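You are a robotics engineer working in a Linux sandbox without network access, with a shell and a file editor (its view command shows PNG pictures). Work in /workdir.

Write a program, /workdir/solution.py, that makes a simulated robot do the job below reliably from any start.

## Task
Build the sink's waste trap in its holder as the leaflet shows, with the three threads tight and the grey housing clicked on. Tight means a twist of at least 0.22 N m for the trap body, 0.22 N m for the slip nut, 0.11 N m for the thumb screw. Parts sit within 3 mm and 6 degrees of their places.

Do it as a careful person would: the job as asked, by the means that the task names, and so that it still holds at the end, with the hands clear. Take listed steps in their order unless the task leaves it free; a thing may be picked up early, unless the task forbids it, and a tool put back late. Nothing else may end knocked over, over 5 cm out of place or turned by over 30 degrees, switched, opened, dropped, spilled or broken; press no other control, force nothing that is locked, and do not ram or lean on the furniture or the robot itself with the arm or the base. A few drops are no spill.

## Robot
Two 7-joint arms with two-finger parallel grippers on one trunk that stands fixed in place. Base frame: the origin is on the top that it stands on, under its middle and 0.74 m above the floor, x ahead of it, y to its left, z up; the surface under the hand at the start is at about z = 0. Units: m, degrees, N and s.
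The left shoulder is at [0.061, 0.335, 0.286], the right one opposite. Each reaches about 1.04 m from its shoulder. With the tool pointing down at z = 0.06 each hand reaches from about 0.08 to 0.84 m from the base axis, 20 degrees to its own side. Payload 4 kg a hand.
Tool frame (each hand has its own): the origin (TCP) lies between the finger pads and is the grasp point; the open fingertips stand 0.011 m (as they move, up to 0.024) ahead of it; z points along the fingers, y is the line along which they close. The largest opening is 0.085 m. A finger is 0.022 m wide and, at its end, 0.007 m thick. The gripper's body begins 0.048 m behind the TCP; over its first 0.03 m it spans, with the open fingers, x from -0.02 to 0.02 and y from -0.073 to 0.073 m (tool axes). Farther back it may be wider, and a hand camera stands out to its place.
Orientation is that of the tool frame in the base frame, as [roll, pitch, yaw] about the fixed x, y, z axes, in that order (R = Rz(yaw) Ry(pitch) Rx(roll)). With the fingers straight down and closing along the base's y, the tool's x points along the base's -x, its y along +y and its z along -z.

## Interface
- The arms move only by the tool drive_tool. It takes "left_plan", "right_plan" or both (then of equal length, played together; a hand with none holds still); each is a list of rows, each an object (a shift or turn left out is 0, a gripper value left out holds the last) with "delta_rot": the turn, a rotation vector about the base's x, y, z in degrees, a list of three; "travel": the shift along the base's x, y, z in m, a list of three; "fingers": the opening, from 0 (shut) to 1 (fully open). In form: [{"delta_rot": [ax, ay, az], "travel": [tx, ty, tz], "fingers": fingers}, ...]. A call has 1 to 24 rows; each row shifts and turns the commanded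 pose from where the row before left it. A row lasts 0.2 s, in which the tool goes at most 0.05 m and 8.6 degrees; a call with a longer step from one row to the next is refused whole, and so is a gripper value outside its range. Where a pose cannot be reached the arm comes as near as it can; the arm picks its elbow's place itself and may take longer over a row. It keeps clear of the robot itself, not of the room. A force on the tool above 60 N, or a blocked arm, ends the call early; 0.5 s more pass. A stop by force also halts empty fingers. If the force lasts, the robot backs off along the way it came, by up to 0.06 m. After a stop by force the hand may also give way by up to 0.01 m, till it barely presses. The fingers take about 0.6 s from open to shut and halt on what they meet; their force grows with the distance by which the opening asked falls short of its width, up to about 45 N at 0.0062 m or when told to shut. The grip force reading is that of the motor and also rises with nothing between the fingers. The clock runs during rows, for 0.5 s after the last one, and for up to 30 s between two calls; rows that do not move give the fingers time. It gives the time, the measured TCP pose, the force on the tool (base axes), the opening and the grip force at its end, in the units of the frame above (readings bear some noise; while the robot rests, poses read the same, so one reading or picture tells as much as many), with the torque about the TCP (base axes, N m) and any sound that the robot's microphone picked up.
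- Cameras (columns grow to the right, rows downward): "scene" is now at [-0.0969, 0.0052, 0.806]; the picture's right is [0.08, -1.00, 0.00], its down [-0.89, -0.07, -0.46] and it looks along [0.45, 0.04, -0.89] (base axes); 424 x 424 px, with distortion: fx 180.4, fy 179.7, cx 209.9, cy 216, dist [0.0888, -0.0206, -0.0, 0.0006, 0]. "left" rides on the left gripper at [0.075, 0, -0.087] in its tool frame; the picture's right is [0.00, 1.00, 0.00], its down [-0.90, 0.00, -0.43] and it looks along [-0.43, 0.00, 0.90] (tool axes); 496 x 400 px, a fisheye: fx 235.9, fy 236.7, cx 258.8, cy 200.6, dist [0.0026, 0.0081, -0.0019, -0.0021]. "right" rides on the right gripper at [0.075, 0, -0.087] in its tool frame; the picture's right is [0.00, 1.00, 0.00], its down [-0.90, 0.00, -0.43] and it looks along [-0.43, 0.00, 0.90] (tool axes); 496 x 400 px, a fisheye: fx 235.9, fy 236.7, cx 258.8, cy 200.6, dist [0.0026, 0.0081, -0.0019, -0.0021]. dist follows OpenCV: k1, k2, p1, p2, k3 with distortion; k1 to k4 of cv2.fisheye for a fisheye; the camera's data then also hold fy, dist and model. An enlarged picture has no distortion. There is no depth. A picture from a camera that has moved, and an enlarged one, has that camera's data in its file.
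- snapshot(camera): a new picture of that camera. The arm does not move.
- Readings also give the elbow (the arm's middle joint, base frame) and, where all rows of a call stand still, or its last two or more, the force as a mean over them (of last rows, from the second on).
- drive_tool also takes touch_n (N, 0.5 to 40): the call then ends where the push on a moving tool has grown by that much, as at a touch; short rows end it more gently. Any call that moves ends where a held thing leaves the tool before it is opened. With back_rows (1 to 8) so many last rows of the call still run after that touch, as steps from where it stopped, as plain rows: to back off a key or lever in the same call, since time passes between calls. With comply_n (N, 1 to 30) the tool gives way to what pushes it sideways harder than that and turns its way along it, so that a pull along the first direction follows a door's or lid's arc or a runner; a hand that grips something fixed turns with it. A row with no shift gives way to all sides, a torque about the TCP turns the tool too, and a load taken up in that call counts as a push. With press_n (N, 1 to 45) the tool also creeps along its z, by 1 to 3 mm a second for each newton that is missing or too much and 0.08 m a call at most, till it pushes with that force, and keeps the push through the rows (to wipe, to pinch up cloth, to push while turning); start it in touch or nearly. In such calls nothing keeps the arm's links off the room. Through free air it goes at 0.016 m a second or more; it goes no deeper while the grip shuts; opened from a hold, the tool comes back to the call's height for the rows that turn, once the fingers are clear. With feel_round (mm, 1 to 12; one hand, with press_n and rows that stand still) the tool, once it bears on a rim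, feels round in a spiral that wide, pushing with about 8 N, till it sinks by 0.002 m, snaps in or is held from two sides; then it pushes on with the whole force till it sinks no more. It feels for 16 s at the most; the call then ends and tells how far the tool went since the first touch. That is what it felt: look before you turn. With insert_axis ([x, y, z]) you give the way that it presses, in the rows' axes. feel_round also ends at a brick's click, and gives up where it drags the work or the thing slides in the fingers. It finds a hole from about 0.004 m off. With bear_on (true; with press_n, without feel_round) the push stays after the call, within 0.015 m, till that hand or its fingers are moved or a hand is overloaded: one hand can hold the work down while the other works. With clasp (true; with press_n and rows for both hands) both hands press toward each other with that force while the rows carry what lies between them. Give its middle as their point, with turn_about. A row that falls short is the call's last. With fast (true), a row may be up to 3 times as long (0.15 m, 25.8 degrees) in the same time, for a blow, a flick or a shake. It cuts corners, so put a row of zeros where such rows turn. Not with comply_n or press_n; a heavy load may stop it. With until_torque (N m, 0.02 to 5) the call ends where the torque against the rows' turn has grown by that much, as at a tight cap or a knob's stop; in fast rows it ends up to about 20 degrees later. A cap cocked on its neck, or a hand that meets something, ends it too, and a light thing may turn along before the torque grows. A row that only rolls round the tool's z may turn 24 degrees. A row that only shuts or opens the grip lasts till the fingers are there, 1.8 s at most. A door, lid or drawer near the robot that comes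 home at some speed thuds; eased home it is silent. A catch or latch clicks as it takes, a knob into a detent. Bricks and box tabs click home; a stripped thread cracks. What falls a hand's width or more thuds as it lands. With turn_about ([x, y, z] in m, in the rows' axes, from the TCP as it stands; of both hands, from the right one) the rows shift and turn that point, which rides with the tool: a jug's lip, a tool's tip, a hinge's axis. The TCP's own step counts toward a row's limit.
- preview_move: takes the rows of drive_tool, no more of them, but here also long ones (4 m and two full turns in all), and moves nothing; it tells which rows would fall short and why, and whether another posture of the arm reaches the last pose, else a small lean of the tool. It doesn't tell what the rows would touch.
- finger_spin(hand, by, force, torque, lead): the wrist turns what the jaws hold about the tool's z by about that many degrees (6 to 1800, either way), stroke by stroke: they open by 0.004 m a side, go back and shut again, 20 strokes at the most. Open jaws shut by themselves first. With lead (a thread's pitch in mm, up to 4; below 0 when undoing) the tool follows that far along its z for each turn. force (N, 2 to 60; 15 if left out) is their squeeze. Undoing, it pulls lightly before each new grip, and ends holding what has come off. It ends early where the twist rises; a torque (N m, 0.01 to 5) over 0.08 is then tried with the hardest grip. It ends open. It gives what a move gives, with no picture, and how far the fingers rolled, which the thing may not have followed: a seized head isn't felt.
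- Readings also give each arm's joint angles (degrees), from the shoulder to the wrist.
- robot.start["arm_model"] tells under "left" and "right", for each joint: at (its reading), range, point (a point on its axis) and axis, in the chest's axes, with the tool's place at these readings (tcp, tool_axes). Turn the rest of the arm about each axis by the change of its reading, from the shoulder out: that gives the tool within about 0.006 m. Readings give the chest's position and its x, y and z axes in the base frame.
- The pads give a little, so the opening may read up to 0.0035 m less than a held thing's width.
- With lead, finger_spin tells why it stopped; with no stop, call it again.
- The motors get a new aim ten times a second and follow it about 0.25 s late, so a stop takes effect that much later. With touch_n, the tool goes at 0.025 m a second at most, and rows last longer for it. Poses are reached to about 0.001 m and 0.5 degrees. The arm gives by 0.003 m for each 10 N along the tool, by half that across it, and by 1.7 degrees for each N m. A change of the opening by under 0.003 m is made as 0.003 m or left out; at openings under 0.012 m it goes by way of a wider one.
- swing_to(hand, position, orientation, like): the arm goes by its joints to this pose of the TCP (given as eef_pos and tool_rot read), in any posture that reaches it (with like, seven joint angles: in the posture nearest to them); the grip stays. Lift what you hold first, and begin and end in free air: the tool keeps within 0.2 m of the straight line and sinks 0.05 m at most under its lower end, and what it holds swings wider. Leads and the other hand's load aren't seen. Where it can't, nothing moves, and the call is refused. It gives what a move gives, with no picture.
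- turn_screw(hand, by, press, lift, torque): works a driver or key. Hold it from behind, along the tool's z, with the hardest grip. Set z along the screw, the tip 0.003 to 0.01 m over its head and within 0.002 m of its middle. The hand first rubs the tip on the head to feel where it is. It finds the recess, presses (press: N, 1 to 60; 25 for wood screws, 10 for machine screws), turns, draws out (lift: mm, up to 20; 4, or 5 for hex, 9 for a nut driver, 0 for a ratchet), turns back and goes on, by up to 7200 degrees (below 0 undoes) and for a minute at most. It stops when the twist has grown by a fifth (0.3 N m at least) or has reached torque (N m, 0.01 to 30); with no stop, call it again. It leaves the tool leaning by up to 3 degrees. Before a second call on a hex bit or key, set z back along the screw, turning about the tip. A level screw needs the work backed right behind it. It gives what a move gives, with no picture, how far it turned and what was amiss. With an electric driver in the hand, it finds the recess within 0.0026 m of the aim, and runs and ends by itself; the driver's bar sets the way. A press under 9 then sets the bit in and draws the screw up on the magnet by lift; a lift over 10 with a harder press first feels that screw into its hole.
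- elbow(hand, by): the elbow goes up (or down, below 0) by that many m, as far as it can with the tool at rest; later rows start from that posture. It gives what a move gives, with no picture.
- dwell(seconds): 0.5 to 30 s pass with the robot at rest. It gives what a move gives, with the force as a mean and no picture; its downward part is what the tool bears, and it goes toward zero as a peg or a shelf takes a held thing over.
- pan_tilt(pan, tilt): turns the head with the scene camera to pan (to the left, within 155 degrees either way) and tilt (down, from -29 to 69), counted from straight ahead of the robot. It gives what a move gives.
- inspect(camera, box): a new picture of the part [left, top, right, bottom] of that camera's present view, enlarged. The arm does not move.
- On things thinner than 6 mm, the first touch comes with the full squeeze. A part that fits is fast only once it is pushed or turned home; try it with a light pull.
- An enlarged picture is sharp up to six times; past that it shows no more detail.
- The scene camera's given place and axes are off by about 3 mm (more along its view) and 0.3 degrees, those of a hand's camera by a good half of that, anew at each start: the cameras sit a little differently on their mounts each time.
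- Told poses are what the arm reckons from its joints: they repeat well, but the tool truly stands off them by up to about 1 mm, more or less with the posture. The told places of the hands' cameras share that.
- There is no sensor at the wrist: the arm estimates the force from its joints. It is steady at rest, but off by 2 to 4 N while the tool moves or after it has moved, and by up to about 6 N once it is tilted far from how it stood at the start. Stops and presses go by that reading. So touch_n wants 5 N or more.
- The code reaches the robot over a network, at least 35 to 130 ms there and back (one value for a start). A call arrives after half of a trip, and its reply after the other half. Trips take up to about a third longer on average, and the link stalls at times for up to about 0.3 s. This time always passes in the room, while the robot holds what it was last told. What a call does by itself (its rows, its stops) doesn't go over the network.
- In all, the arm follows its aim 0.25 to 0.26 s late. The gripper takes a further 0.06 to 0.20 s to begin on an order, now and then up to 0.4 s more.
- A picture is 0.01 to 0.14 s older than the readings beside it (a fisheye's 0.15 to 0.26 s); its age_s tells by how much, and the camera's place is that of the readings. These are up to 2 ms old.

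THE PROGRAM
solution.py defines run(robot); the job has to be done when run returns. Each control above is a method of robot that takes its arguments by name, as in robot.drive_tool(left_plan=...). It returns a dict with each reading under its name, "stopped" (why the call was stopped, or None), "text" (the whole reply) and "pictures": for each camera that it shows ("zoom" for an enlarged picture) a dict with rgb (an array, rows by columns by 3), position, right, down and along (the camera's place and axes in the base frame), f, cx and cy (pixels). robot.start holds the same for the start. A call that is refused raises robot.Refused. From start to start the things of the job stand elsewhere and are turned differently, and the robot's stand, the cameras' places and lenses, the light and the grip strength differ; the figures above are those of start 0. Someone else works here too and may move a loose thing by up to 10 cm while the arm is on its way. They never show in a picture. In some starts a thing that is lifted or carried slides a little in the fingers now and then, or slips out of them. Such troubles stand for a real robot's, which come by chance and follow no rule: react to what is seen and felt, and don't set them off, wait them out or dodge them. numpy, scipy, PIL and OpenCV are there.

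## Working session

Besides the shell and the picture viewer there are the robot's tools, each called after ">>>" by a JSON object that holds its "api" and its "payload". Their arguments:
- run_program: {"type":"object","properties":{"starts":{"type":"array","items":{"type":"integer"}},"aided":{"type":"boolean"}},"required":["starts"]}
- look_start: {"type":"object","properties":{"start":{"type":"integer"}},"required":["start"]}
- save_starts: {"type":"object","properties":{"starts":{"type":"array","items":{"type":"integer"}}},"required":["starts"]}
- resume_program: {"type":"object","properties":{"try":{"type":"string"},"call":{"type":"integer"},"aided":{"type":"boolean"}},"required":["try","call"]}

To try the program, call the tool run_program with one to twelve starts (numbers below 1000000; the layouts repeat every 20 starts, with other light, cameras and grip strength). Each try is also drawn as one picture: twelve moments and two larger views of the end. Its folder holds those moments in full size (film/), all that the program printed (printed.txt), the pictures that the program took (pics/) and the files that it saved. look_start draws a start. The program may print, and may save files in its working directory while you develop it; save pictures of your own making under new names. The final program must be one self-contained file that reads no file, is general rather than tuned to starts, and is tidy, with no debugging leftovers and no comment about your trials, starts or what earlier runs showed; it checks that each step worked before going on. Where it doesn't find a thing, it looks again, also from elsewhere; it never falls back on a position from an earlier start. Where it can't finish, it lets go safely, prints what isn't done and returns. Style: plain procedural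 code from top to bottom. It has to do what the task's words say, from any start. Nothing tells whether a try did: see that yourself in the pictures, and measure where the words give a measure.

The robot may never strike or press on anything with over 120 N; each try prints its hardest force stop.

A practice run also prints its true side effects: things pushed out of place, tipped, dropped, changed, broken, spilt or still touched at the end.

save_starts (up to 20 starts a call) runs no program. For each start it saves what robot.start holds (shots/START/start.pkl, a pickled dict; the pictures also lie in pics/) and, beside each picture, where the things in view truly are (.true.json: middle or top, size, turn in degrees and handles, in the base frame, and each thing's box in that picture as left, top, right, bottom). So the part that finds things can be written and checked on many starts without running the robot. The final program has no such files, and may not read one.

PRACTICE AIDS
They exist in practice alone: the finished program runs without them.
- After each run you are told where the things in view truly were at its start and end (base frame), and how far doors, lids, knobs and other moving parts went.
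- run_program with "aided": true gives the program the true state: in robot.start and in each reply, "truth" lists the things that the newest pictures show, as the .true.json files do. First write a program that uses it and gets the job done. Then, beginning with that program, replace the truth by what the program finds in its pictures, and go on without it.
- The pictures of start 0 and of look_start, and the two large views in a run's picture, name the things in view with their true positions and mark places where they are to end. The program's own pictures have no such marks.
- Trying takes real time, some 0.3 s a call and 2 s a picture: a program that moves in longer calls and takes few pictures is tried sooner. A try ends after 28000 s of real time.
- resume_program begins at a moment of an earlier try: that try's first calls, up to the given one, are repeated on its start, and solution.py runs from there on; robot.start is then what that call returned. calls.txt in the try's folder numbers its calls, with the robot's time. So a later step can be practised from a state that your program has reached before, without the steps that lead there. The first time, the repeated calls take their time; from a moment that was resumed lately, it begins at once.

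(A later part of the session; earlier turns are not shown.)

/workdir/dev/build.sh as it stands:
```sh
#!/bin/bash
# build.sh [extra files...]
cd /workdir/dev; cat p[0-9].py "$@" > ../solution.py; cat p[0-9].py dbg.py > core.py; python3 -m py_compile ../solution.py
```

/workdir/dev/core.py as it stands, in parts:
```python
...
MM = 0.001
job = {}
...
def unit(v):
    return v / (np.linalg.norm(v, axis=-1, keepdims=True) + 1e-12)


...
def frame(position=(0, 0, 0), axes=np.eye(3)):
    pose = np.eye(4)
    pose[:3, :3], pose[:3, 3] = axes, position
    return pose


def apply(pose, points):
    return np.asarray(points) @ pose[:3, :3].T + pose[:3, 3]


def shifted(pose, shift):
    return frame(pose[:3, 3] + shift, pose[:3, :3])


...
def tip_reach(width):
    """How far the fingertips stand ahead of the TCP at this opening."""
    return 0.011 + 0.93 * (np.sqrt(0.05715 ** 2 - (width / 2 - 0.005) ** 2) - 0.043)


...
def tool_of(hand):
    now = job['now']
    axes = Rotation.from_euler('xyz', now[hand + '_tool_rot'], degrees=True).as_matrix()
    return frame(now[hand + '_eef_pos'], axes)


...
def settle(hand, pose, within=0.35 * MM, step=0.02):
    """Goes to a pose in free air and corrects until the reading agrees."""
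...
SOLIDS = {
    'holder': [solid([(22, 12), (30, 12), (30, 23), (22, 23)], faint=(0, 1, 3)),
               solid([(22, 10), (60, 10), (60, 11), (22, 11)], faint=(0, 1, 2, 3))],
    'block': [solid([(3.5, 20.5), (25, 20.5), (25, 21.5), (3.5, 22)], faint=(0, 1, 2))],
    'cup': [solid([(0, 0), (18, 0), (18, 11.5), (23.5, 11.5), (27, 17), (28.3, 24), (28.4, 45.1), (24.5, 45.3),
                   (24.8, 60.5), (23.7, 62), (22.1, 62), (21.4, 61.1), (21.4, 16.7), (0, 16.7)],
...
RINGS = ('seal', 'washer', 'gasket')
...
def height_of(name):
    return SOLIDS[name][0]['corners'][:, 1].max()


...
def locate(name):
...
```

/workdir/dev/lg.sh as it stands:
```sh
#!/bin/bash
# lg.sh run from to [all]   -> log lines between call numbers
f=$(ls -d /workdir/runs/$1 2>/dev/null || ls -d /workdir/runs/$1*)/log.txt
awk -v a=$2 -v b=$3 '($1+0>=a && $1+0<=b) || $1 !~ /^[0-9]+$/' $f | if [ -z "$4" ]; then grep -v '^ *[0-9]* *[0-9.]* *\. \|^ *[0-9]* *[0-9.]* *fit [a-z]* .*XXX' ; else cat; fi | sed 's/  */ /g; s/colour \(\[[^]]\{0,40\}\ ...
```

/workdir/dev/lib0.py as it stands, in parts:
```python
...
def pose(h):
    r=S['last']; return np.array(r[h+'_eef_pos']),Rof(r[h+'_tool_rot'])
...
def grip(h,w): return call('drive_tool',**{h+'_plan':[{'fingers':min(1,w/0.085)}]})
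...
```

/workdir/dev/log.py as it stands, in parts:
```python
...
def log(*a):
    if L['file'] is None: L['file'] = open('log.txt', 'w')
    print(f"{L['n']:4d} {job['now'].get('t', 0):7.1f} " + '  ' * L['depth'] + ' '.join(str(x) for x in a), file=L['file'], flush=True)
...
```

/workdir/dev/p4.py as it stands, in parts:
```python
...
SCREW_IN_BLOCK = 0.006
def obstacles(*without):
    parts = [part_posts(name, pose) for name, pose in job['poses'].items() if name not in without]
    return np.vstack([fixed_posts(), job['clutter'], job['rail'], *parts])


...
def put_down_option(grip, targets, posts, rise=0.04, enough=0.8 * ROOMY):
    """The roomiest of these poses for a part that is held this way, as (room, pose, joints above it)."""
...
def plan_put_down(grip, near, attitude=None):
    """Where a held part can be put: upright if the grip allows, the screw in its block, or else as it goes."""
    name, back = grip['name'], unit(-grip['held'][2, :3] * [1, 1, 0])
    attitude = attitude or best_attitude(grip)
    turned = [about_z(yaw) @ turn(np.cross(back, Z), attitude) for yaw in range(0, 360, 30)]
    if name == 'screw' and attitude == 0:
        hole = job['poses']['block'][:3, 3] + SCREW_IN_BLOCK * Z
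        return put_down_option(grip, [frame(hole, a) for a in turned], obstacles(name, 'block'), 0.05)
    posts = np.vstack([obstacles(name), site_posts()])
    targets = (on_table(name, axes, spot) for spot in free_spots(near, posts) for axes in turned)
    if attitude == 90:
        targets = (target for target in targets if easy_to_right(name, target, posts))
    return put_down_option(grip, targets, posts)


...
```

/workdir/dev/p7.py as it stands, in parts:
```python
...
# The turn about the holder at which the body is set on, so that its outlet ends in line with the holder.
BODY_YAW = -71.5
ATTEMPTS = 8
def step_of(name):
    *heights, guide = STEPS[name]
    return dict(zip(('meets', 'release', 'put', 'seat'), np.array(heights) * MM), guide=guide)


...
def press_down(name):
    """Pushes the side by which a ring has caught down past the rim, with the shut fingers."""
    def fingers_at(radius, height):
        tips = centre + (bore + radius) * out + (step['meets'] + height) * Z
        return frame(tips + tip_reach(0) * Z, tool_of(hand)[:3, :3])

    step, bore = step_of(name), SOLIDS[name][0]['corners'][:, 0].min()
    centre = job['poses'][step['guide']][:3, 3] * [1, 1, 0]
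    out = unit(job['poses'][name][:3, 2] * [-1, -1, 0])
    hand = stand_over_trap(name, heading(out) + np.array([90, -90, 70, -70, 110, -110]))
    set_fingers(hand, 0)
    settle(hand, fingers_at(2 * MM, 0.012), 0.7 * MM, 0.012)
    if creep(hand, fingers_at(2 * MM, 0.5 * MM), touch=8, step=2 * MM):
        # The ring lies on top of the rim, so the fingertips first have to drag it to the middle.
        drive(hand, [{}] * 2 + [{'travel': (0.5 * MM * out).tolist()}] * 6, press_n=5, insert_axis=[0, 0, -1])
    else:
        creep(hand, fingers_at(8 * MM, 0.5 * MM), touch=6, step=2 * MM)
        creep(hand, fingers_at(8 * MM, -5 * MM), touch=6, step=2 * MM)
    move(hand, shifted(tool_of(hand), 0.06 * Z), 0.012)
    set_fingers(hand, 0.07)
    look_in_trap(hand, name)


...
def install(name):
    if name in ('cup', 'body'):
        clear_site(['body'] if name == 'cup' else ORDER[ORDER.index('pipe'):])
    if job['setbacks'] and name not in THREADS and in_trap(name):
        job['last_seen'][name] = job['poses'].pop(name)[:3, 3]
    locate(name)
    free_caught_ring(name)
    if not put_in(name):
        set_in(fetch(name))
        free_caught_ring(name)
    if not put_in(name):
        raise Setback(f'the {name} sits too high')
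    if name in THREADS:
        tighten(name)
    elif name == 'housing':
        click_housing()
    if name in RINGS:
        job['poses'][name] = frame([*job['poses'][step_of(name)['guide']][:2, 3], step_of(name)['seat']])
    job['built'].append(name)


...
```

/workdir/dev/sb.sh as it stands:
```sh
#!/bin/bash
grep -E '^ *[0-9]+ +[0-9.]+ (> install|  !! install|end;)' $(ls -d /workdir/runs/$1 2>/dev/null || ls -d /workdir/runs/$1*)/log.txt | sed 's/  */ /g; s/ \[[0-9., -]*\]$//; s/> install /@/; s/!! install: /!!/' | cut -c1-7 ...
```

```bash
cd /workdir/dev; grep -n -B22 -A12 "rolled: 236" ../runs/044_start3/log.txt | sed 's/  */ /g' | cut -c1-230; grep -n -B8 -A12 "fingers rolled: 2.0" ../runs/041_start5/log.txt | grep 'finger\|fit\|!!\|tighten' | sed 's/  */ /g' | cut -c1-250 | head -20
```

```text
860- 586 1525.4 > tighten screw
861- 586 1525.4 > hold_housing 
862- 587 1526.3 . drive_ l 1r f=68.0 -> [369.2 70.0 224.9] F[-2.9 4.7 0.6] w68.8 j7 -5
863- 588 1527.4 . swing_ l -> [363.8 43.4 181.4] F[-1.8 5.2 0.7] w68.4 j7 1
864- 589 1528.5 . drive_ l 3r -> [363.9 43.7 181.9] F[-1.7 5. 0.7] w68.4 j7 1
865- 590 1528.5 . inspec - {'camera': 'left', 'box': [218, 169, 302, 253]}
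866- 591 1532.7 . drive_ l 17r {'touch_n': 10} -> [349.8 -36.1 180.8] F[0.1 5.5 1.2] w68.4 j7 2
867- 592 1534.0 . drive_ l 4r -> [350.1 -35.8 180.9] F[0. 5.4 1.2] w68.4 j7 2
868- 593 1535.1 . drive_ l 1r f=30.0 -> [350.5 -35.9 181.0] F[-0.3 4.9 1.6] w39.5 j7 2
869- 593 1535.1 > grip_in_trap screw 
870- 594 1536.0 . drive_ r 1r f=38.2 -> [157.7 -694.0 309.2] F[ 0.6 2.2 -1.2] w38.4 j7 1
871- 595 1539.4 . swing_ r -> [434.9 -433.2 316.1] F[-0.9 1.8 2. ] w38.4 j7 1
872- 596 1542.6 . swing_ r -> [347.4 -49.2 324.0] F[1. 0.7 1.6] w38.4 j7 0
873- 597 1543.8 . drive_ r 3r -> [347.6 -49.5 323.7] F[1.1 0.6 1.5] w38.4 j7 0
874- 597 1543.8 > look_in_trap right screw
875- 598 1543.8 . inspec - {'camera': 'right', 'box': [216, 151, 299, 233]}
876- 598 1543.8 fit screw q=0.82 [347.3 -50.0 199.3] tilt 0.0 yaw 0 | TRUE [348.0 -50.0 220.0] tilt 0 yaw -144.0 z [199.0 240.0] err [-0.7 0.0 -0.2]
877- 598 1543.8 < look_in_trap [347.3 -50.0 199.3] tilt 0.0 yaw 0 
878- 599 1547.8 . drive_ r 14r {'touch_n': 10} -> [347.5 -49.4 253.5] F[1. 2.2 2.2] w38.4 j7 0
879- 600 1549.1 . drive_ r 4r -> [347.1 -49.7 253.6] F[0.6 3.2 2.2] w38.4 j7 0
880- 601 1550.3 . drive_ r 3r {'touch_n': 7} -> [347.4 -50.1 249.3] F[0.9 2.1 2.5] w38.4 j7 0
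881- 602 1551.4 . drive_ r 1r f=15.2 -> [347.3 -50.2 249.2] F[1.6 1.9 1.7] w19.6 j7 0
882: 603 1592.5 . finger r {'by': 720, 'force': 20, 'torque': 0.2, 'lead': 1} -> [346.8 -49.9 248.0] F[0.6 1.6 0.6] w30.4 j7 -48 STOP the twist at the wrist rose to the torque asked for M[-0.18, 0.3, 0.14] ['fingers rolled: 236.0'
883- 604 1593.9 . drive_ r 4r -> [348.0 -49.7 250.0] F[-0.3 2.3 -1.1] w30.4 j7 -48
884- 605 1595.2 . drive_ r 4r -> [346.8 -49.8 250.0] F[ 0.1 1.9 -0.6] w30.0 j7 -48
885- 606 1596.6 . drive_ r 4r -> [347.7 -50.7 249.9] F[-0.7 3.1 0. ] w30.0 j7 -48
886- 607 1597.9 . drive_ r 4r -> [347.8 -49.7 249.8] F[0.8 2.3 1.4] w30.0 j7 -49
887- 608 1599.3 . drive_ r 4r -> [347.2 -50.5 249.8] F[1.2 3.1 1.4] w30.0 j7 -48
888- 609 1611.8 . finger r {'by': 90, 'force': 20, 'torque': 0.2, 'lead': 1} -> [347.6 -50.2 249.9] F[1.2 3. 1.3] w29.6 j7 -68 STOP the twist at the wrist rose to the torque asked for M[-0.58, 0.28, 0.09] ['fingers rolled: 15.0', 
889- 610 1612.8 . drive_ r 1r f=38.2 -> [347.6 -50.2 249.8] F[1.2 3.1 1.2] w38.4 j7 -68
890- 611 1614.9 . drive_ r 8r -> [347.3 -50.7 309.7] F[ 1. 1.1 -0.5] w38.4 j7 -71
891- 611 1614.9 > look_in_trap right screw
892- 612 1614.9 . inspec - {'camera': 'right', 'box': [217, 157, 300, 240]}
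893- 612 1614.9 fit screw q=0.82 [347.1 -50.1 199.0] tilt 0.0 yaw 0 | TRUE [348.0 -50.0 220.0] tilt 0 yaw -160.0 z [199.0 240.0] err [-0.9 -0.1 -0.5]
894- 612 1614.9 < look_in_trap [347.1 -50.1 199.0] tilt 0.0 yaw 0 
320- 209 451.4 . finger l {'by': 720, 'force': 20, 'torque': 0.45, 'lead': 2} -> [249.3 100.2 149.2] F[ 0.2 0.1 -1.7] w58.0 j7 123 M[-0.22, 0.08, 0.08] ['fingers rolled: 720.0', 'strokes: 5']
322- 211 493.8 . finger l {'by': 720, 'force': 20, 'torque': 0.45, 'lead': 2} -> [248.7 100.9 146.6] F[-1.6 1.8 -1.8] w58.0 j7 97 STOP the twist at the wrist rose to the torque asked for M[-0.31, -0.26, 0.0] ['fingers rolled: 372.0', 'strokes: 4']
327: 216 511.1 . finger l {'by': 90, 'force': 20, 'torque': 0.45, 'lead': 2} -> [248.9 99.5 146.8] F[-0.8 -0.7 -0.9] w58.9 j7 101 STOP the twist at the wrist rose to the torque asked for M[-0.11, -0.23, 0.09] ['fingers rolled: 2.0', 'strokes: 2']
332- 219 514.1 fit body q=0.62 [247.6 100.2 60.7] tilt 0.0 yaw -96 | TRUE [246.0 83.0 102.0] tilt 0 yaw -96.0 z [61.0 143.0] err [1.6 17.2 -0.3]
511- 338 800.6 . finger r {'by': 720, 'force': 20, 'torque': 0.42, 'lead': 2} -> [248.4 99.2 157.0] F[-0.2 0.1 0.6] w73.7 j7 -31 STOP the twist at the wrist rose to the torque asked for M[0.03, 0.15, 0.12] ['fingers rolled: 377.0', 'strokes: 5']
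514: 341 815.6 . finger r {'by': 90, 'force': 20, 'torque': 0.42, 'lead': 2} -> [248.8 100.8 156.8] F[-1. 0.8 -0.2] w73.7 j7 -37 STOP the twist at the wrist rose to the torque asked for M[-0.03, 0.13, 0.16] ['fingers rolled: 2.0', 'strokes: 2']
519- 344 818.7 fit nut q=0.31 [248.7 100.3 129.4] tilt 0.0 yaw 0 | TRUE [248.0 100.0 141.0] tilt 0 yaw 94.0 z [129.0 153.0] err [0.7 0.3 0.5]
520- 344 818.7 !! look_in_trap: the nut is not to be seen on the trap [0.83, 0.81, 0.85, 0.78, 0.78, 0.8, 0.74, 0.74, 0.69, 0.69, 0.68, 0.57, 0.4, 0.41, 0.36, 0.31, 0.25, 0.31, 0.28, 0.15, 0.17, 0.16, 0.12, 0.13, 0.13]
521- 344 818.7 !! tighten: the nut is not to be seen on the trap [0.83, 0.81, 0.85, 0.78, 0.78, 0.8, 0.74, 0.74, 0.69, 0.69, 0.68, 0.57, 0.4, 0.41, 0.36, 0.31, 0.25, 0.31, 0.28, 0.15, 0.17, 0.16, 0.12, 0.13, 0.13]
522- 344 818.7 !! install: the nut is not to be seen on the trap [0.83, 0.81, 0.85, 0.78, 0.78, 0.8, 0.74, 0.74, 0.69, 0.69, 0.68, 0.57, 0.4, 0.41, 0.36, 0.31, 0.25, 0.31, 0.28, 0.15, 0.17, 0.16, 0.12, 0.13, 0.13]
587- 371 886.0 fit nut q=0.36 [248.6 101.0 129.8] tilt 0.0 yaw 0 | TRUE [248.0 100.0 141.0] tilt 0 yaw 94.0 z [129.0 153.0] err [0.6 1.0 0.9]
593: 376 905.9 . finger r {'by': 720, 'force': 20, 'torque': 0.42, 'lead': 2} -> [248.6 101.1 154.7] F[-0.8 0.3 0.5] w74.5 j7 -15 STOP the twist at the wrist rose to the torque asked for M[-0.24, 0.02, 0.03] ['fingers rolled: 2.0', 'strokes: 2']
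594: 377 918.2 . finger r {'by': 90, 'force': 20, 'torque': 0.42, 'lead': 2} -> [248.9 101.1 154.8] F[-0.7 1.6 -0.7] w73.1 j7 -23 STOP the twist at the wrist rose to the torque asked for M[-0.1, -0.05, 0.22] ['fingers rolled: 2.0', 'strokes: 2']
599- 380 921.4 fit nut q=0.37 [248.2 100.0 128.7] tilt 0.0 yaw 0 | TRUE [248.0 100.0 141.0] tilt 0 yaw 87.0 z [129.0 153.0] err [0.2 0.0 -0.2]
```

```bash
cd /workdir/dev; python3 - <<'E'
def sub(f,old,new):
    s=open(f).read(); assert s.count(old)==1,(f,old); open(f,'w').write(s.replace(old,new))
sub('p7.py','BODY_YAW = -71.5','BODY_YAW = -70.5')
sub('p4.py',"""        hole = job['poses']['block'][:3, 3] + SCREW_IN_BLOCK * Z
        return put_down_option(grip, [frame(hole, a) for a in turned], obstacles(name, 'block'), 0.05)
""","""        block = job['poses'].get('block')
        targets = [] if block is None else [frame(block[:3, 3] + SCREW_IN_BLOCK * Z, axes) for axes in turned]
        return put_down_option(grip, targets, obstacles(name, 'block'), 0.05)
""")
sub('p7.py',"""        job['last_seen'][name] = job['poses'].pop(name)[:3, 3]
    locate(name)
""","""        job['last_seen'][name] = job['poses'].pop(name)[:3, 3]
    if name == 'screw':
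        locate('block')
    locate(name)
""")
E
sed -n '120,175p' log.py; cat resume.txt; ls ../runs/075_start312 | head -20; ./sb.sh 074_start312;  ./sb.sh 075_start312
```

```text
def slim(v): return {k: x for k, x in v.items() if isinstance(k, str)} if isinstance(v, dict) else v
def install(name):
    state = {k: v for k, v in job.items() if k not in ('robot', 'now', 'overview')}
    state['now'] = {k: v for k, v in job['now'].items() if k != 'pictures'}
    if L.get('ov') is not job['overview']:
        L['ov'] = job['overview']; L['ovf'] = os.path.abspath(f"overview_{L['n']}.pkl")
        pickle.dump({k: (x.astype(np.float16) if getattr(x, 'ndim', 0) > 1 and x.size > 1000 and x.dtype.kind == 'f' and k != 'table' else x) for k, x in slim(job['overview']).items() if k not in SHADES and k != 'table'} | {'corner': job['overview']['table'][0, 0]}, open(L['ovf'], 'wb'))
    pickle.dump((L['n'], name, state, os.path.basename(L['ovf'])), open(f"job_{L['n']:04d}_{name}.pkl", 'wb'))
    if ORDER[ORDER.index(name) - 1] in open('/workdir/dev/until.txt').read().split() and job['built']: raise RuntimeError('until')
    return _install(name)
def restore(path):
    n, name, state, ovf = pickle.load(open(path, 'rb'))
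    job.update(setbacks=0, chance=np.random.default_rng(0), bystanders=state['clutter'], unproven=set()); job.update(state); L['n'] = n
    ov = pickle.load(open(os.path.join(os.path.dirname(path), ovf), 'rb'))
    ov = {k: (x.astype(np.float32) if getattr(x, 'dtype', None) == np.float16 else x) for k, x in ov.items()}
    h, w = ov['shown'].shape; c = ov.pop('corner')
    ov['table'] = np.dstack([*np.meshgrid(c[0] - CELL * np.arange(h), c[1] - CELL * np.arange(w), indexing='ij'), np.zeros((h, w))])
    job['overview'] = dict(ov, boxes=())
    return name
_run = run
def run(robot):
    t0 = time.time()
    try:
        if robot.start['t'] > 0:
            job['robot'] = robot
            import glob
            folder = open('/workdir/dev/resume.txt').read().strip()
            files = [f for pattern in folder.split() for f in sorted(glob.glob(pattern + '/job_*.pkl'))]
            def off(f):
                now = pickle.load(open(f, 'rb'))[2]['now']
                return 0.01 * abs(now['t'] - robot.start['t']) + sum(norm(np.subtract(now[h + '_eef_pos'], robot.start[h + '_eef_pos'])) for h in HANDS)
            f = min(files, key=off)
            begun = restore(f); job['now'] = {**job['now'], **robot.start}; log('resumed', f)
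            for name in ORDER[ORDER.index(begun):]:
                if not persist(install, name) or name in open('/workdir/dev/until.txt').read().split(): break
            persist(leave_off); print('built', job['built'])
        else: _run(robot)
    except Exception:
        log(traceback.format_exc()); print(traceback.format_exc()[-600:])
    log('end; real', round(time.time() - t0), 'cpu', round(time.process_time()))
/workdir/runs/074_start312
calls.txt
film
film.png
job_0300_washer.pkl
log.txt
overview_300.pkl
pics
printed.txt
solution.py
v0306_washer.jpg
v0306_washer.pkl
v0315_held_washer.jpg
v0315_held_washer.pkl
v0319_held_washer.jpg
v0319_held_washer.pkl
v0328_washer.jpg
v0328_washer.pkl
v0328_washer_b.jpg
v0328_washer_b.pkl
v0341_washer.jpg
62@cup;91@seal;127@tube;155@body;269@pipe;300@washer;354 !!the washer sits too high;356@washer;411 !!something is in the way under the washer;413@washer;420 !!something is in the way under the washer;422@washer;429 !!something is in the way under the washer;431@washer;439 !!something is in the way under the washer;441@washer;447 !!something is in the way under the washer;449@washer;456 !!something is in the way under the washer;458@washer;468 !!something is in the way under the washer;550 end; real 878 cpu 141;
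300@washer;356 end; real 55 cpu 20;
```

```bash
cd /workdir/dev; cat > z2.py <<'E'

_line_up2 = line_up
def line_up(grip):
    _line_up2(grip)
    if grip['name'] in RINGS and grip['name'] not in job.setdefault('offset', set()):
        job['offset'].add(grip['name'])
        dx, dy = map(float, open('/workdir/dev/offset.txt').read().split())
        tool = tool_of(grip['hand'])
        settle(grip['hand'], shifted(tool, (dx * tool[:3, 0] + dy * tool[:3, 1]) * MM), step=0.004)
        log('OFFSET', dx, dy)
E
echo "0 2.5" > offset.txt; echo washer > until.txt; ./build.sh log.py z2.py
```

```text
(no output)
```

>>> {"api": "resume_program", "payload": {"try": "074_start312", "call": 300, "aided": true}}

```text
start 312: the program ran to its end; ended at 1028 s after 158 calls; force stops 0; side effects: none; picture: runs/081_start312/film.png
truly, at the start (base frame, m): trap cup middle [0.098, -0.016, 0.031], turned 39.0 degrees; cup seal middle [0.281, 0.237, 0.011], turned -96.0 degrees; dip tube middle [0.236, 0.031, 0.03], turned -9.0 degrees; inlet pipe middle [0.45, 0.303, 0.048], turned 161.0 degrees; pipe washer middle [0.366, 0.228, 0.012], turned -96.0 degrees; waste gasket middle [0.45, 0.218, 0.011], turned -96.0 degrees; waste strainer middle [0.41, 0.508, 0.006], turned 164.0 degrees; trap body middle [0.352, -0.074, 0.025], turned 27.0 degrees; slip nut middle [0.194, 0.15, 0.012], turned -84.0 degrees; waste housing middle [0.274, 0.111, 0.023], turned 21.0 degrees; thumb screw middle [0.33, 0.307, 0.01], turned 93.0 degrees; screw block middle [0.288, 0.415, 0.011], turned -90.0 degrees; trap leaflet middle [0.608, 0.163, 0.133], turned -89.0 degrees; seal rest middle [0.366, 0.228, 0.005], turned -96.0 degrees; soap grate middle [0.378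, -0.205, 0.007], turned -86.0 degrees; black pump head middle [0.264, -0.21, 0.009], turned -90.0 degrees
truly, at the end (base frame, m): trap cup middle [0.348, 0.1, 0.043], turned 27.0 degrees; cup seal middle [0.348, 0.1, 0.059], turned -100.0 degrees; inlet pipe middle [0.348, 0.1, 0.145], turned 170.0 degrees; pipe washer middle [0.347, 0.1, 0.146], turned -79.0 degrees; waste gasket middle [0.451, 0.219, 0.011], turned -96.0 degrees; waste strainer middle [0.41, 0.508, 0.006], turned 164.0 degrees; trap body middle [0.347, 0.083, 0.102], turned -94.0 degrees; slip nut middle [0.194, 0.15, 0.012], turned -84.0 degrees; waste housing middle [0.274, 0.111, 0.023], turned 21.0 degrees; thumb screw middle [0.33, 0.307, 0.01], turned 93.0 degrees; long pump tube middle [0.408, -0.814, 0.07], turned -90.0 degrees; short pump tube middle [0.408, -0.866, 0.085], turned -90.0 degrees; tall flask middle [0.438, -0.685, 0.055], turned -90.0 degrees; bamboo tray middle [0.308, 0.9, 0.018], turned -90.0 degrees; pump block middle [0.408, -0.84, 0.047], turned -90.0 degrees; stone stand middle [0.323, -0.482, 0.011], turned -90.0 degrees
Setback: the washer is not to be seen on the trap.
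Setback: the washer is not to be seen on the trap.
Setback: the fingers did not get hold of the washer.
built ['cup', 'seal', 'tube', 'body', 'pipe', 'washer']
```

```bash
cd /workdir/dev; grep 'OFFSET\|fit\|!!\|> press\|> pick\|> put\|press_n\|end;' ../runs/081_start312/log.txt | sed 's/  */ /g' | cut -c1-190
```

```text
 300 722.9 > pick_up washer left lean 0 w 3.8 room 20.9
 306 732.3 fit1 washer q=0.89 [366.7 228.2 9.0] tilt 0.0 yaw 0 | TRUE [367.0 228.0 12.0] tilt 0 yaw -96.0 z [9.0 15.0] err [-0.3 0.2 0.0]
 325 760.2 OFFSET 0.0 2.5
 332 770.0 fit2 washer q=0.50 [348.1 102.0 181.0] tilt 0.0 yaw 0 | TRUE [345.0 101.0 190.0] tilt 31 yaw -95.0 z [174.0 206.0] err [3.1 1.0 -6.0]
 332 770.0 fit2 washer q=0.82 [346.8 100.8 187.9] tilt 31.1 yaw 4 | TRUE [345.0 101.0 190.0] tilt 31 yaw -95.0 z [174.0 206.0] err [0.4 0.4 0.5]
 332 770.0 > press_down washer
 345 792.0 fit2 washer q=0.41 [348.4 100.6 186.6] tilt 0.0 yaw 0 | TRUE [343.0 102.0 190.0] tilt 44 yaw -98.0 z [170.0 210.0] err [5.4 -1.4 -0.4]
 345 792.0 fit2 washer q=0.60 [345.7 101.0 186.8] tilt 37.1 yaw 6 | TRUE [343.0 102.0 190.0] tilt 44 yaw -98.0 z [170.0 210.0] err [1.0 -0.3 -0.7]
 345 792.0 !! look_in_trap: the washer is not to be seen on the trap [0.03, 0.01, 0.02, 0.01, 0.03, 0.03, 0.05, 0.05, 0.03, 0.04, 0.07, 0.09, 0.08, 0.07, 0.19, 0.17, 0.21, 0.16, 0.1, 0.02, 0
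 345 792.0 !! press_down: the washer is not to be seen on the trap [0.03, 0.01, 0.02, 0.01, 0.03, 0.03, 0.05, 0.05, 0.03, 0.04, 0.07, 0.09, 0.08, 0.07, 0.19, 0.17, 0.21, 0.16, 0.1, 0.02, 0.1
 345 792.0 !! install: the washer is not to be seen on the trap [0.03, 0.01, 0.02, 0.01, 0.03, 0.03, 0.05, 0.05, 0.03, 0.04, 0.07, 0.09, 0.08, 0.07, 0.19, 0.17, 0.21, 0.16, 0.1, 0.02, 0.14, 
 353 809.9 fit2 washer q=0.53 [349.8 100.2 174.1] tilt 0.0 yaw 0 | TRUE [343.0 102.0 190.0] tilt 44 yaw -98.0 z [170.0 210.0] err [6.8 -1.8 -12.8]
 353 809.9 fit2 washer q=0.87 [344.8 101.8 188.2] tilt 44.0 yaw 9 | TRUE [343.0 102.0 190.0] tilt 44 yaw -98.0 z [170.0 210.0] err [-0.1 0.8 0.4]
 353 809.9 > press_down washer
 366 835.7 fit2 washer q=0.38 [348.3 100.4 186.6] tilt 0.0 yaw 0 | TRUE [340.0 102.0 188.0] tilt 55 yaw -98.0 z [166.0 210.0] err [8.3 -1.6 1.6]
 366 835.7 fit2 washer q=0.42 [347.2 99.3 181.5] tilt 34.1 yaw 7 | TRUE [340.0 102.0 188.0] tilt 55 yaw -98.0 z [166.0 210.0] err [6.0 -1.4 -3.9]
 366 835.7 !! look_in_trap: the washer is not to be seen on the trap [0.03, 0.02, 0.04, 0.04, 0.07, 0.07, 0.05, 0.04, 0.05, 0.08, 0.11, 0.11, 0.1, 0.12, 0.14, 0.16, 0.17, 0.11, 0.06, 0.06, 0
 366 835.7 !! press_down: the washer is not to be seen on the trap [0.03, 0.02, 0.04, 0.04, 0.07, 0.07, 0.05, 0.04, 0.05, 0.08, 0.11, 0.11, 0.1, 0.12, 0.14, 0.16, 0.17, 0.11, 0.06, 0.06, 0.1
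 366 835.7 !! install: the washer is not to be seen on the trap [0.03, 0.02, 0.04, 0.04, 0.07, 0.07, 0.05, 0.04, 0.05, 0.08, 0.11, 0.11, 0.1, 0.12, 0.14, 0.16, 0.17, 0.11, 0.06, 0.06, 0.13, 
 374 853.9 fit2 washer q=0.57 [346.7 100.0 171.8] tilt 0.0 yaw 0 | TRUE [340.0 102.0 188.0] tilt 55 yaw -98.0 z [166.0 210.0] err [6.7 -2.0 -13.2]
 374 853.9 fit2 washer q=0.88 [342.3 102.2 187.0] tilt 55.0 yaw 13 | TRUE [340.0 102.0 188.0] tilt 55 yaw -98.0 z [166.0 210.0] err [-0.0 1.1 0.8]
 374 853.9 > pick_up washer right lean 66 w 6.1 room 23.7
 381 877.0 fit1 washer q=0.83 [341.5 101.4 187.0] tilt 55.0 yaw 13 | TRUE [340.0 102.0 188.0] tilt 55 yaw -98.0 z [166.0 210.0] err [-0.8 0.3 0.8]
 387 888.2 > put_down right
 404 919.8 fit2 washer q=0.86 [412.8 -79.6 -0.2] tilt 1.4 yaw -0 | TRUE [413.0 -79.0 3.0] tilt 0 yaw -81.0 z [0.0 6.0] err [-0.2 -0.6 -0.1]
 404 919.8 > pick_up washer right lean 1 w 3.8 room 25.0
 408 932.0 fit1 washer q=0.85 [412.5 -79.6 -0.2] tilt 1.4 yaw -0 | TRUE [413.0 -79.0 3.0] tilt 0 yaw -81.0 z [0.0 6.0] err [-0.6 -0.6 -0.1]
 412 939.3 !! pick_up: the fingers did not get hold of the washer [0.63, 0.63, 0.63, 0.63, 0.63, 0.63]
 412 939.3 !! install: the fingers did not get hold of the washer [0.63, 0.63, 0.63, 0.63, 0.63, 0.63]
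 425 960.0 fit2 washer q=0.87 [480.9 -13.1 0.1] tilt 1.3 yaw 0 | TRUE [481.0 -13.0 3.0] tilt 0 yaw -80.0 z [0.0 6.0] err [-0.2 -0.0 0.1]
 425 960.0 > pick_up washer left lean 1 w 3.8 room 18.0
 433 982.5 fit1 washer q=0.89 [481.3 -12.3 0.1] tilt 1.3 yaw 0 | TRUE [481.0 -13.0 3.0] tilt 0 yaw -80.0 z [0.0 6.0] err [0.3 0.8 0.1]
 456 1019.3 fit2 washer q=0.78 [347.4 100.6 143.1] tilt 0.0 yaw 0 | TRUE [347.0 100.0 146.0] tilt 0 yaw -79.0 z [143.0 149.0] err [0.4 0.6 0.2]
 456 1019.3 fit2 washer q=0.78 [348.2 101.1 143.1] tilt 14.7 yaw -1 | TRUE [347.0 100.0 146.0] tilt 0 yaw -79.0 z [143.0 149.0] err [0.5 0.8 0.1]
 458 1028.3 end; real 135 cpu 40
```

```bash
cd /workdir/dev; python3 - <<'E'
def sub(f,old,new):
    s=open(f).read(); assert s.count(old)==1,(f,old); open(f,'w').write(s.replace(old,new))
sub('p7.py',"""    step, bore = step_of(name), SOLIDS[name][0]['corners'][:, 0].min()
    centre = job['poses'][step['guide']][:3, 3] * [1, 1, 0]
    out = unit(job['poses'][name][:3, 2] * [-1, -1, 0])
""","""    step, pose, bore = step_of(name), job['poses'][name], SOLIDS[name][0]['corners'][:, 0].min()
    centre = job['poses'][step['guide']][:3, 3] * [1, 1, 0]
    out = unit(pose[:3, 2] * [-1, -1, 0])
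    crest = apply(pose, height_of(name) * Z) + (bore + 2 * MM) * unit(Z - pose[2, 2] * pose[:3, 2])
""")
sub('p7.py',"""    settle(hand, fingers_at(2 * MM, 0.012), 0.7 * MM, 0.012)
""","""    settle(hand, frame(crest + (tip_reach(0) + 5 * MM) * Z, tool_of(hand)[:3, :3]), 0.7 * MM, 0.012)
""")
E
./build.sh log.py z2.py; cat > rs.sh <<'E'
#!/bin/bash
grep 'OFFSET\|fit2\|!! inst\|> press\|> pick\|> put\|press_n\|end;' $(ls -d /workdir/runs/$1*)/log.txt | sed 's/  */ /g; s/ z \[.*//; s/\[0\.[0-9][0-9]*, .*//' | cut -c1-150
E
chmod +x rs.sh
```

```text
(no output)
```

>>> {"api": "resume_program", "payload": {"try": "074_start312", "call": 300, "aided": true}}

```text
start 312: the program ran to its end; ended at 805 s after 49 calls; force stops 0; side effects: none; picture: runs/082_start312/film.png
truly, at the start (base frame, m): trap cup middle [0.098, -0.016, 0.031], turned 39.0 degrees; cup seal middle [0.281, 0.237, 0.011], turned -96.0 degrees; dip tube middle [0.236, 0.031, 0.03], turned -9.0 degrees; inlet pipe middle [0.45, 0.303, 0.048], turned 161.0 degrees; pipe washer middle [0.366, 0.228, 0.012], turned -96.0 degrees; waste gasket middle [0.45, 0.218, 0.011], turned -96.0 degrees; waste strainer middle [0.41, 0.508, 0.006], turned 164.0 degrees; trap body middle [0.352, -0.074, 0.025], turned 27.0 degrees; slip nut middle [0.194, 0.15, 0.012], turned -84.0 degrees; waste housing middle [0.274, 0.111, 0.023], turned 21.0 degrees; thumb screw middle [0.33, 0.307, 0.01], turned 93.0 degrees; screw block middle [0.288, 0.415, 0.011], turned -90.0 degrees; trap leaflet middle [0.608, 0.163, 0.133], turned -89.0 degrees; seal rest middle [0.366, 0.228, 0.005], turned -96.0 degrees; soap grate middle [0.378, -0.205, 0.007], turned -86.0 degrees; black pump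 head middle [0.264, -0.21, 0.009], turned -90.0 degrees
truly, at the end (base frame, m): trap cup middle [0.348, 0.1, 0.043], turned 27.0 degrees; cup seal middle [0.348, 0.1, 0.059], turned -101.0 degrees; inlet pipe middle [0.348, 0.1, 0.145], turned 162.0 degrees; pipe washer middle [0.348, 0.1, 0.146], turned -87.0 degrees; waste gasket middle [0.451, 0.219, 0.011], turned -96.0 degrees; waste strainer middle [0.41, 0.508, 0.006], turned 164.0 degrees; trap body middle [0.347, 0.083, 0.102], turned -95.0 degrees; slip nut middle [0.194, 0.15, 0.012], turned -84.0 degrees; waste housing middle [0.274, 0.111, 0.023], turned 21.0 degrees; thumb screw middle [0.33, 0.307, 0.01], turned 93.0 degrees; long pump tube middle [0.408, -0.814, 0.07], turned -90.0 degrees; short pump tube middle [0.408, -0.866, 0.085], turned -90.0 degrees; tall flask middle [0.438, -0.685, 0.055], turned -90.0 degrees; bamboo tray middle [0.308, 0.9, 0.018], turned -90.0 degrees; pump block middle [0.408, -0.84, 0.047], turned -90.0 degrees; stone stand middle [0.323, -0.482, 0.011], turned -90.0 degrees
built ['cup', 'seal', 'tube', 'body', 'pipe', 'washer']
```

```bash
cd /workdir/dev; ./rs.sh 082; W=150 ./lg.sh 082 332 346 all | grep '\. '
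```

```text
 300 722.9 > pick_up washer left lean 0 w 3.8 room 20.9
 328 764.8 OFFSET 0.0 2.5
 335 774.4 fit2 washer q=0.54 [347.3 101.2 184.2] tilt 0.0 yaw 0 | TRUE [346.0 101.0 191.0] tilt 24 yaw -93.0
 335 774.4 fit2 washer q=0.85 [347.3 100.4 188.5] tilt 24.3 yaw -1 | TRUE [346.0 101.0 191.0] tilt 24 yaw -93.0
 335 774.4 > press_down washer
 341 788.6 . drive_ l 8r {'press_n': 5, 'insert_axis': [0, 0, -1]} -> [365.4 88.8 216.6] F[-1.3 -1. 4.8] w0.0 j7 85
 347 796.1 fit2 washer q=0.77 [347.6 100.4 142.3] tilt 0.0 yaw 0 | TRUE [348.0 100.0 146.0] tilt 0 yaw -87.0
 347 796.1 fit2 washer q=0.81 [348.1 100.4 143.5] tilt 6.6 yaw 0 | TRUE [348.0 100.0 146.0] tilt 0 yaw -87.0
 349 805.2 end; real 37 cpu 10
 332 769.8 . inspec - {'camera': 'left', 'box': [195, 151, 278, 234]}
 333 772.1 . drive_ l 8r -> [279.9 138.8 279.1] F[-0.4 0. 0.9] w14.7 j7 80
 334 772.1 . inspec - {'camera': 'left', 'box': [131, 147, 214, 229]}
 335 774.4 . drive_ l 8r -> [331.7 108.8 267.7] F[-1.7 -0.4 -0.3] w14.7 j7 81
 336 780.0 . swing_ l -> [347.4 100.3 258.9] F[-0.8 -0.7 0.2] w14.7 j7 84 cpu 4.6
 337 781.2 . drive_ l 3r -> [347.6 100.3 258.9] F[-0.8 -0.7 0.2] w14.7 j7 84
 338 782.1 . drive_ l 1r f=0.0 -> [347.6 100.3 258.9] F[-0.8 -0.7 0.2] w0.0 j7 84
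 339 784.0 . drive_ l 6r -> [359.6 93.0 230.7] F[-0.7 -0.8 -0.7] w0.0 j7 85
 340 786.4 . drive_ l 8r {'touch_n': 8} -> [363.2 90.3 221.1] F[-0.5 0.1 0.7] w0.0 j7 85 STOP r8 the force on the tool changed by as much as was asked
 341 788.6 . drive_ l 8r {'press_n': 5, 'insert_axis': [0, 0, -1]} -> [365.4 88.8 216.6] F[-1.3 -1. 4.8] w0.0 j7 85
 342 790.2 . drive_ l 5r -> [364.5 89.0 274.3] F[-0.8 -0.2 -1.3] w0.0 j7 84
 343 791.4 . drive_ l 1r f=70.0 -> [364.2 88.9 274.1] F[-1.2 -0.4 0. ] w70.4 j7 85
 344 791.4 . inspec - {'camera': 'left', 'box': [242, 148, 325, 231]}
 345 793.7 . drive_ l 8r -> [314.1 122.0 284.2] F[-1.1 -0.7 0. ] w70.4 j7 84
 346 793.7 . inspec - {'camera': 'left', 'box': [173, 143, 256, 226]}
```

```bash
cd /workdir/dev; echo none > until.txt; ./build.sh; cd ..; wc -l solution.py; awk 'length>120' solution.py | head; grep -nE "open\(|pickle|truth|imwrite|\.save\(|import " solution.py; diff dev/bak/clean_076.py solution.py
```

```text
2556 solution.py
7:import re
8:import warnings
9:from contextlib import suppress
11:import cv2
12:import numpy as np
13:from scipy import ndimage
14:from scipy.spatial.transform import Rotation
1132,1133c1132,1134
<         hole = job['poses']['block'][:3, 3] + SCREW_IN_BLOCK * Z
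<         return put_down_option(grip, [frame(hole, a) for a in turned], obstacles(name, 'block'), 0.05)
---
>         block = job['poses'].get('block')
>         targets = [] if block is None else [frame(block[:3, 3] + SCREW_IN_BLOCK * Z, axes) for axes in turned]
>         return put_down_option(grip, targets, obstacles(name, 'block'), 0.05)
2144c2145
< BODY_YAW = -71.5
---
> BODY_YAW = -70.5
2334c2335
<     step, bore = step_of(name), SOLIDS[name][0]['corners'][:, 0].min()
---
>     step, pose, bore = step_of(name), job['poses'][name], SOLIDS[name][0]['corners'][:, 0].min()
2336c2337,2338
<     out = unit(job['poses'][name][:3, 2] * [-1, -1, 0])
---
>     out = unit(pose[:3, 2] * [-1, -1, 0])
>     crest = apply(pose, height_of(name) * Z) + (bore + 2 * MM) * unit(Z - pose[2, 2] * pose[:3, 2])
2339c2341
<     settle(hand, fingers_at(2 * MM, 0.012), 0.7 * MM, 0.012)
---
>     settle(hand, frame(crest + (tip_reach(0) + 5 * MM) * Z, tool_of(hand)[:3, :3]), 0.7 * MM, 0.012)
2474a2477,2478
>     if name == 'screw':
>         locate('block')
```

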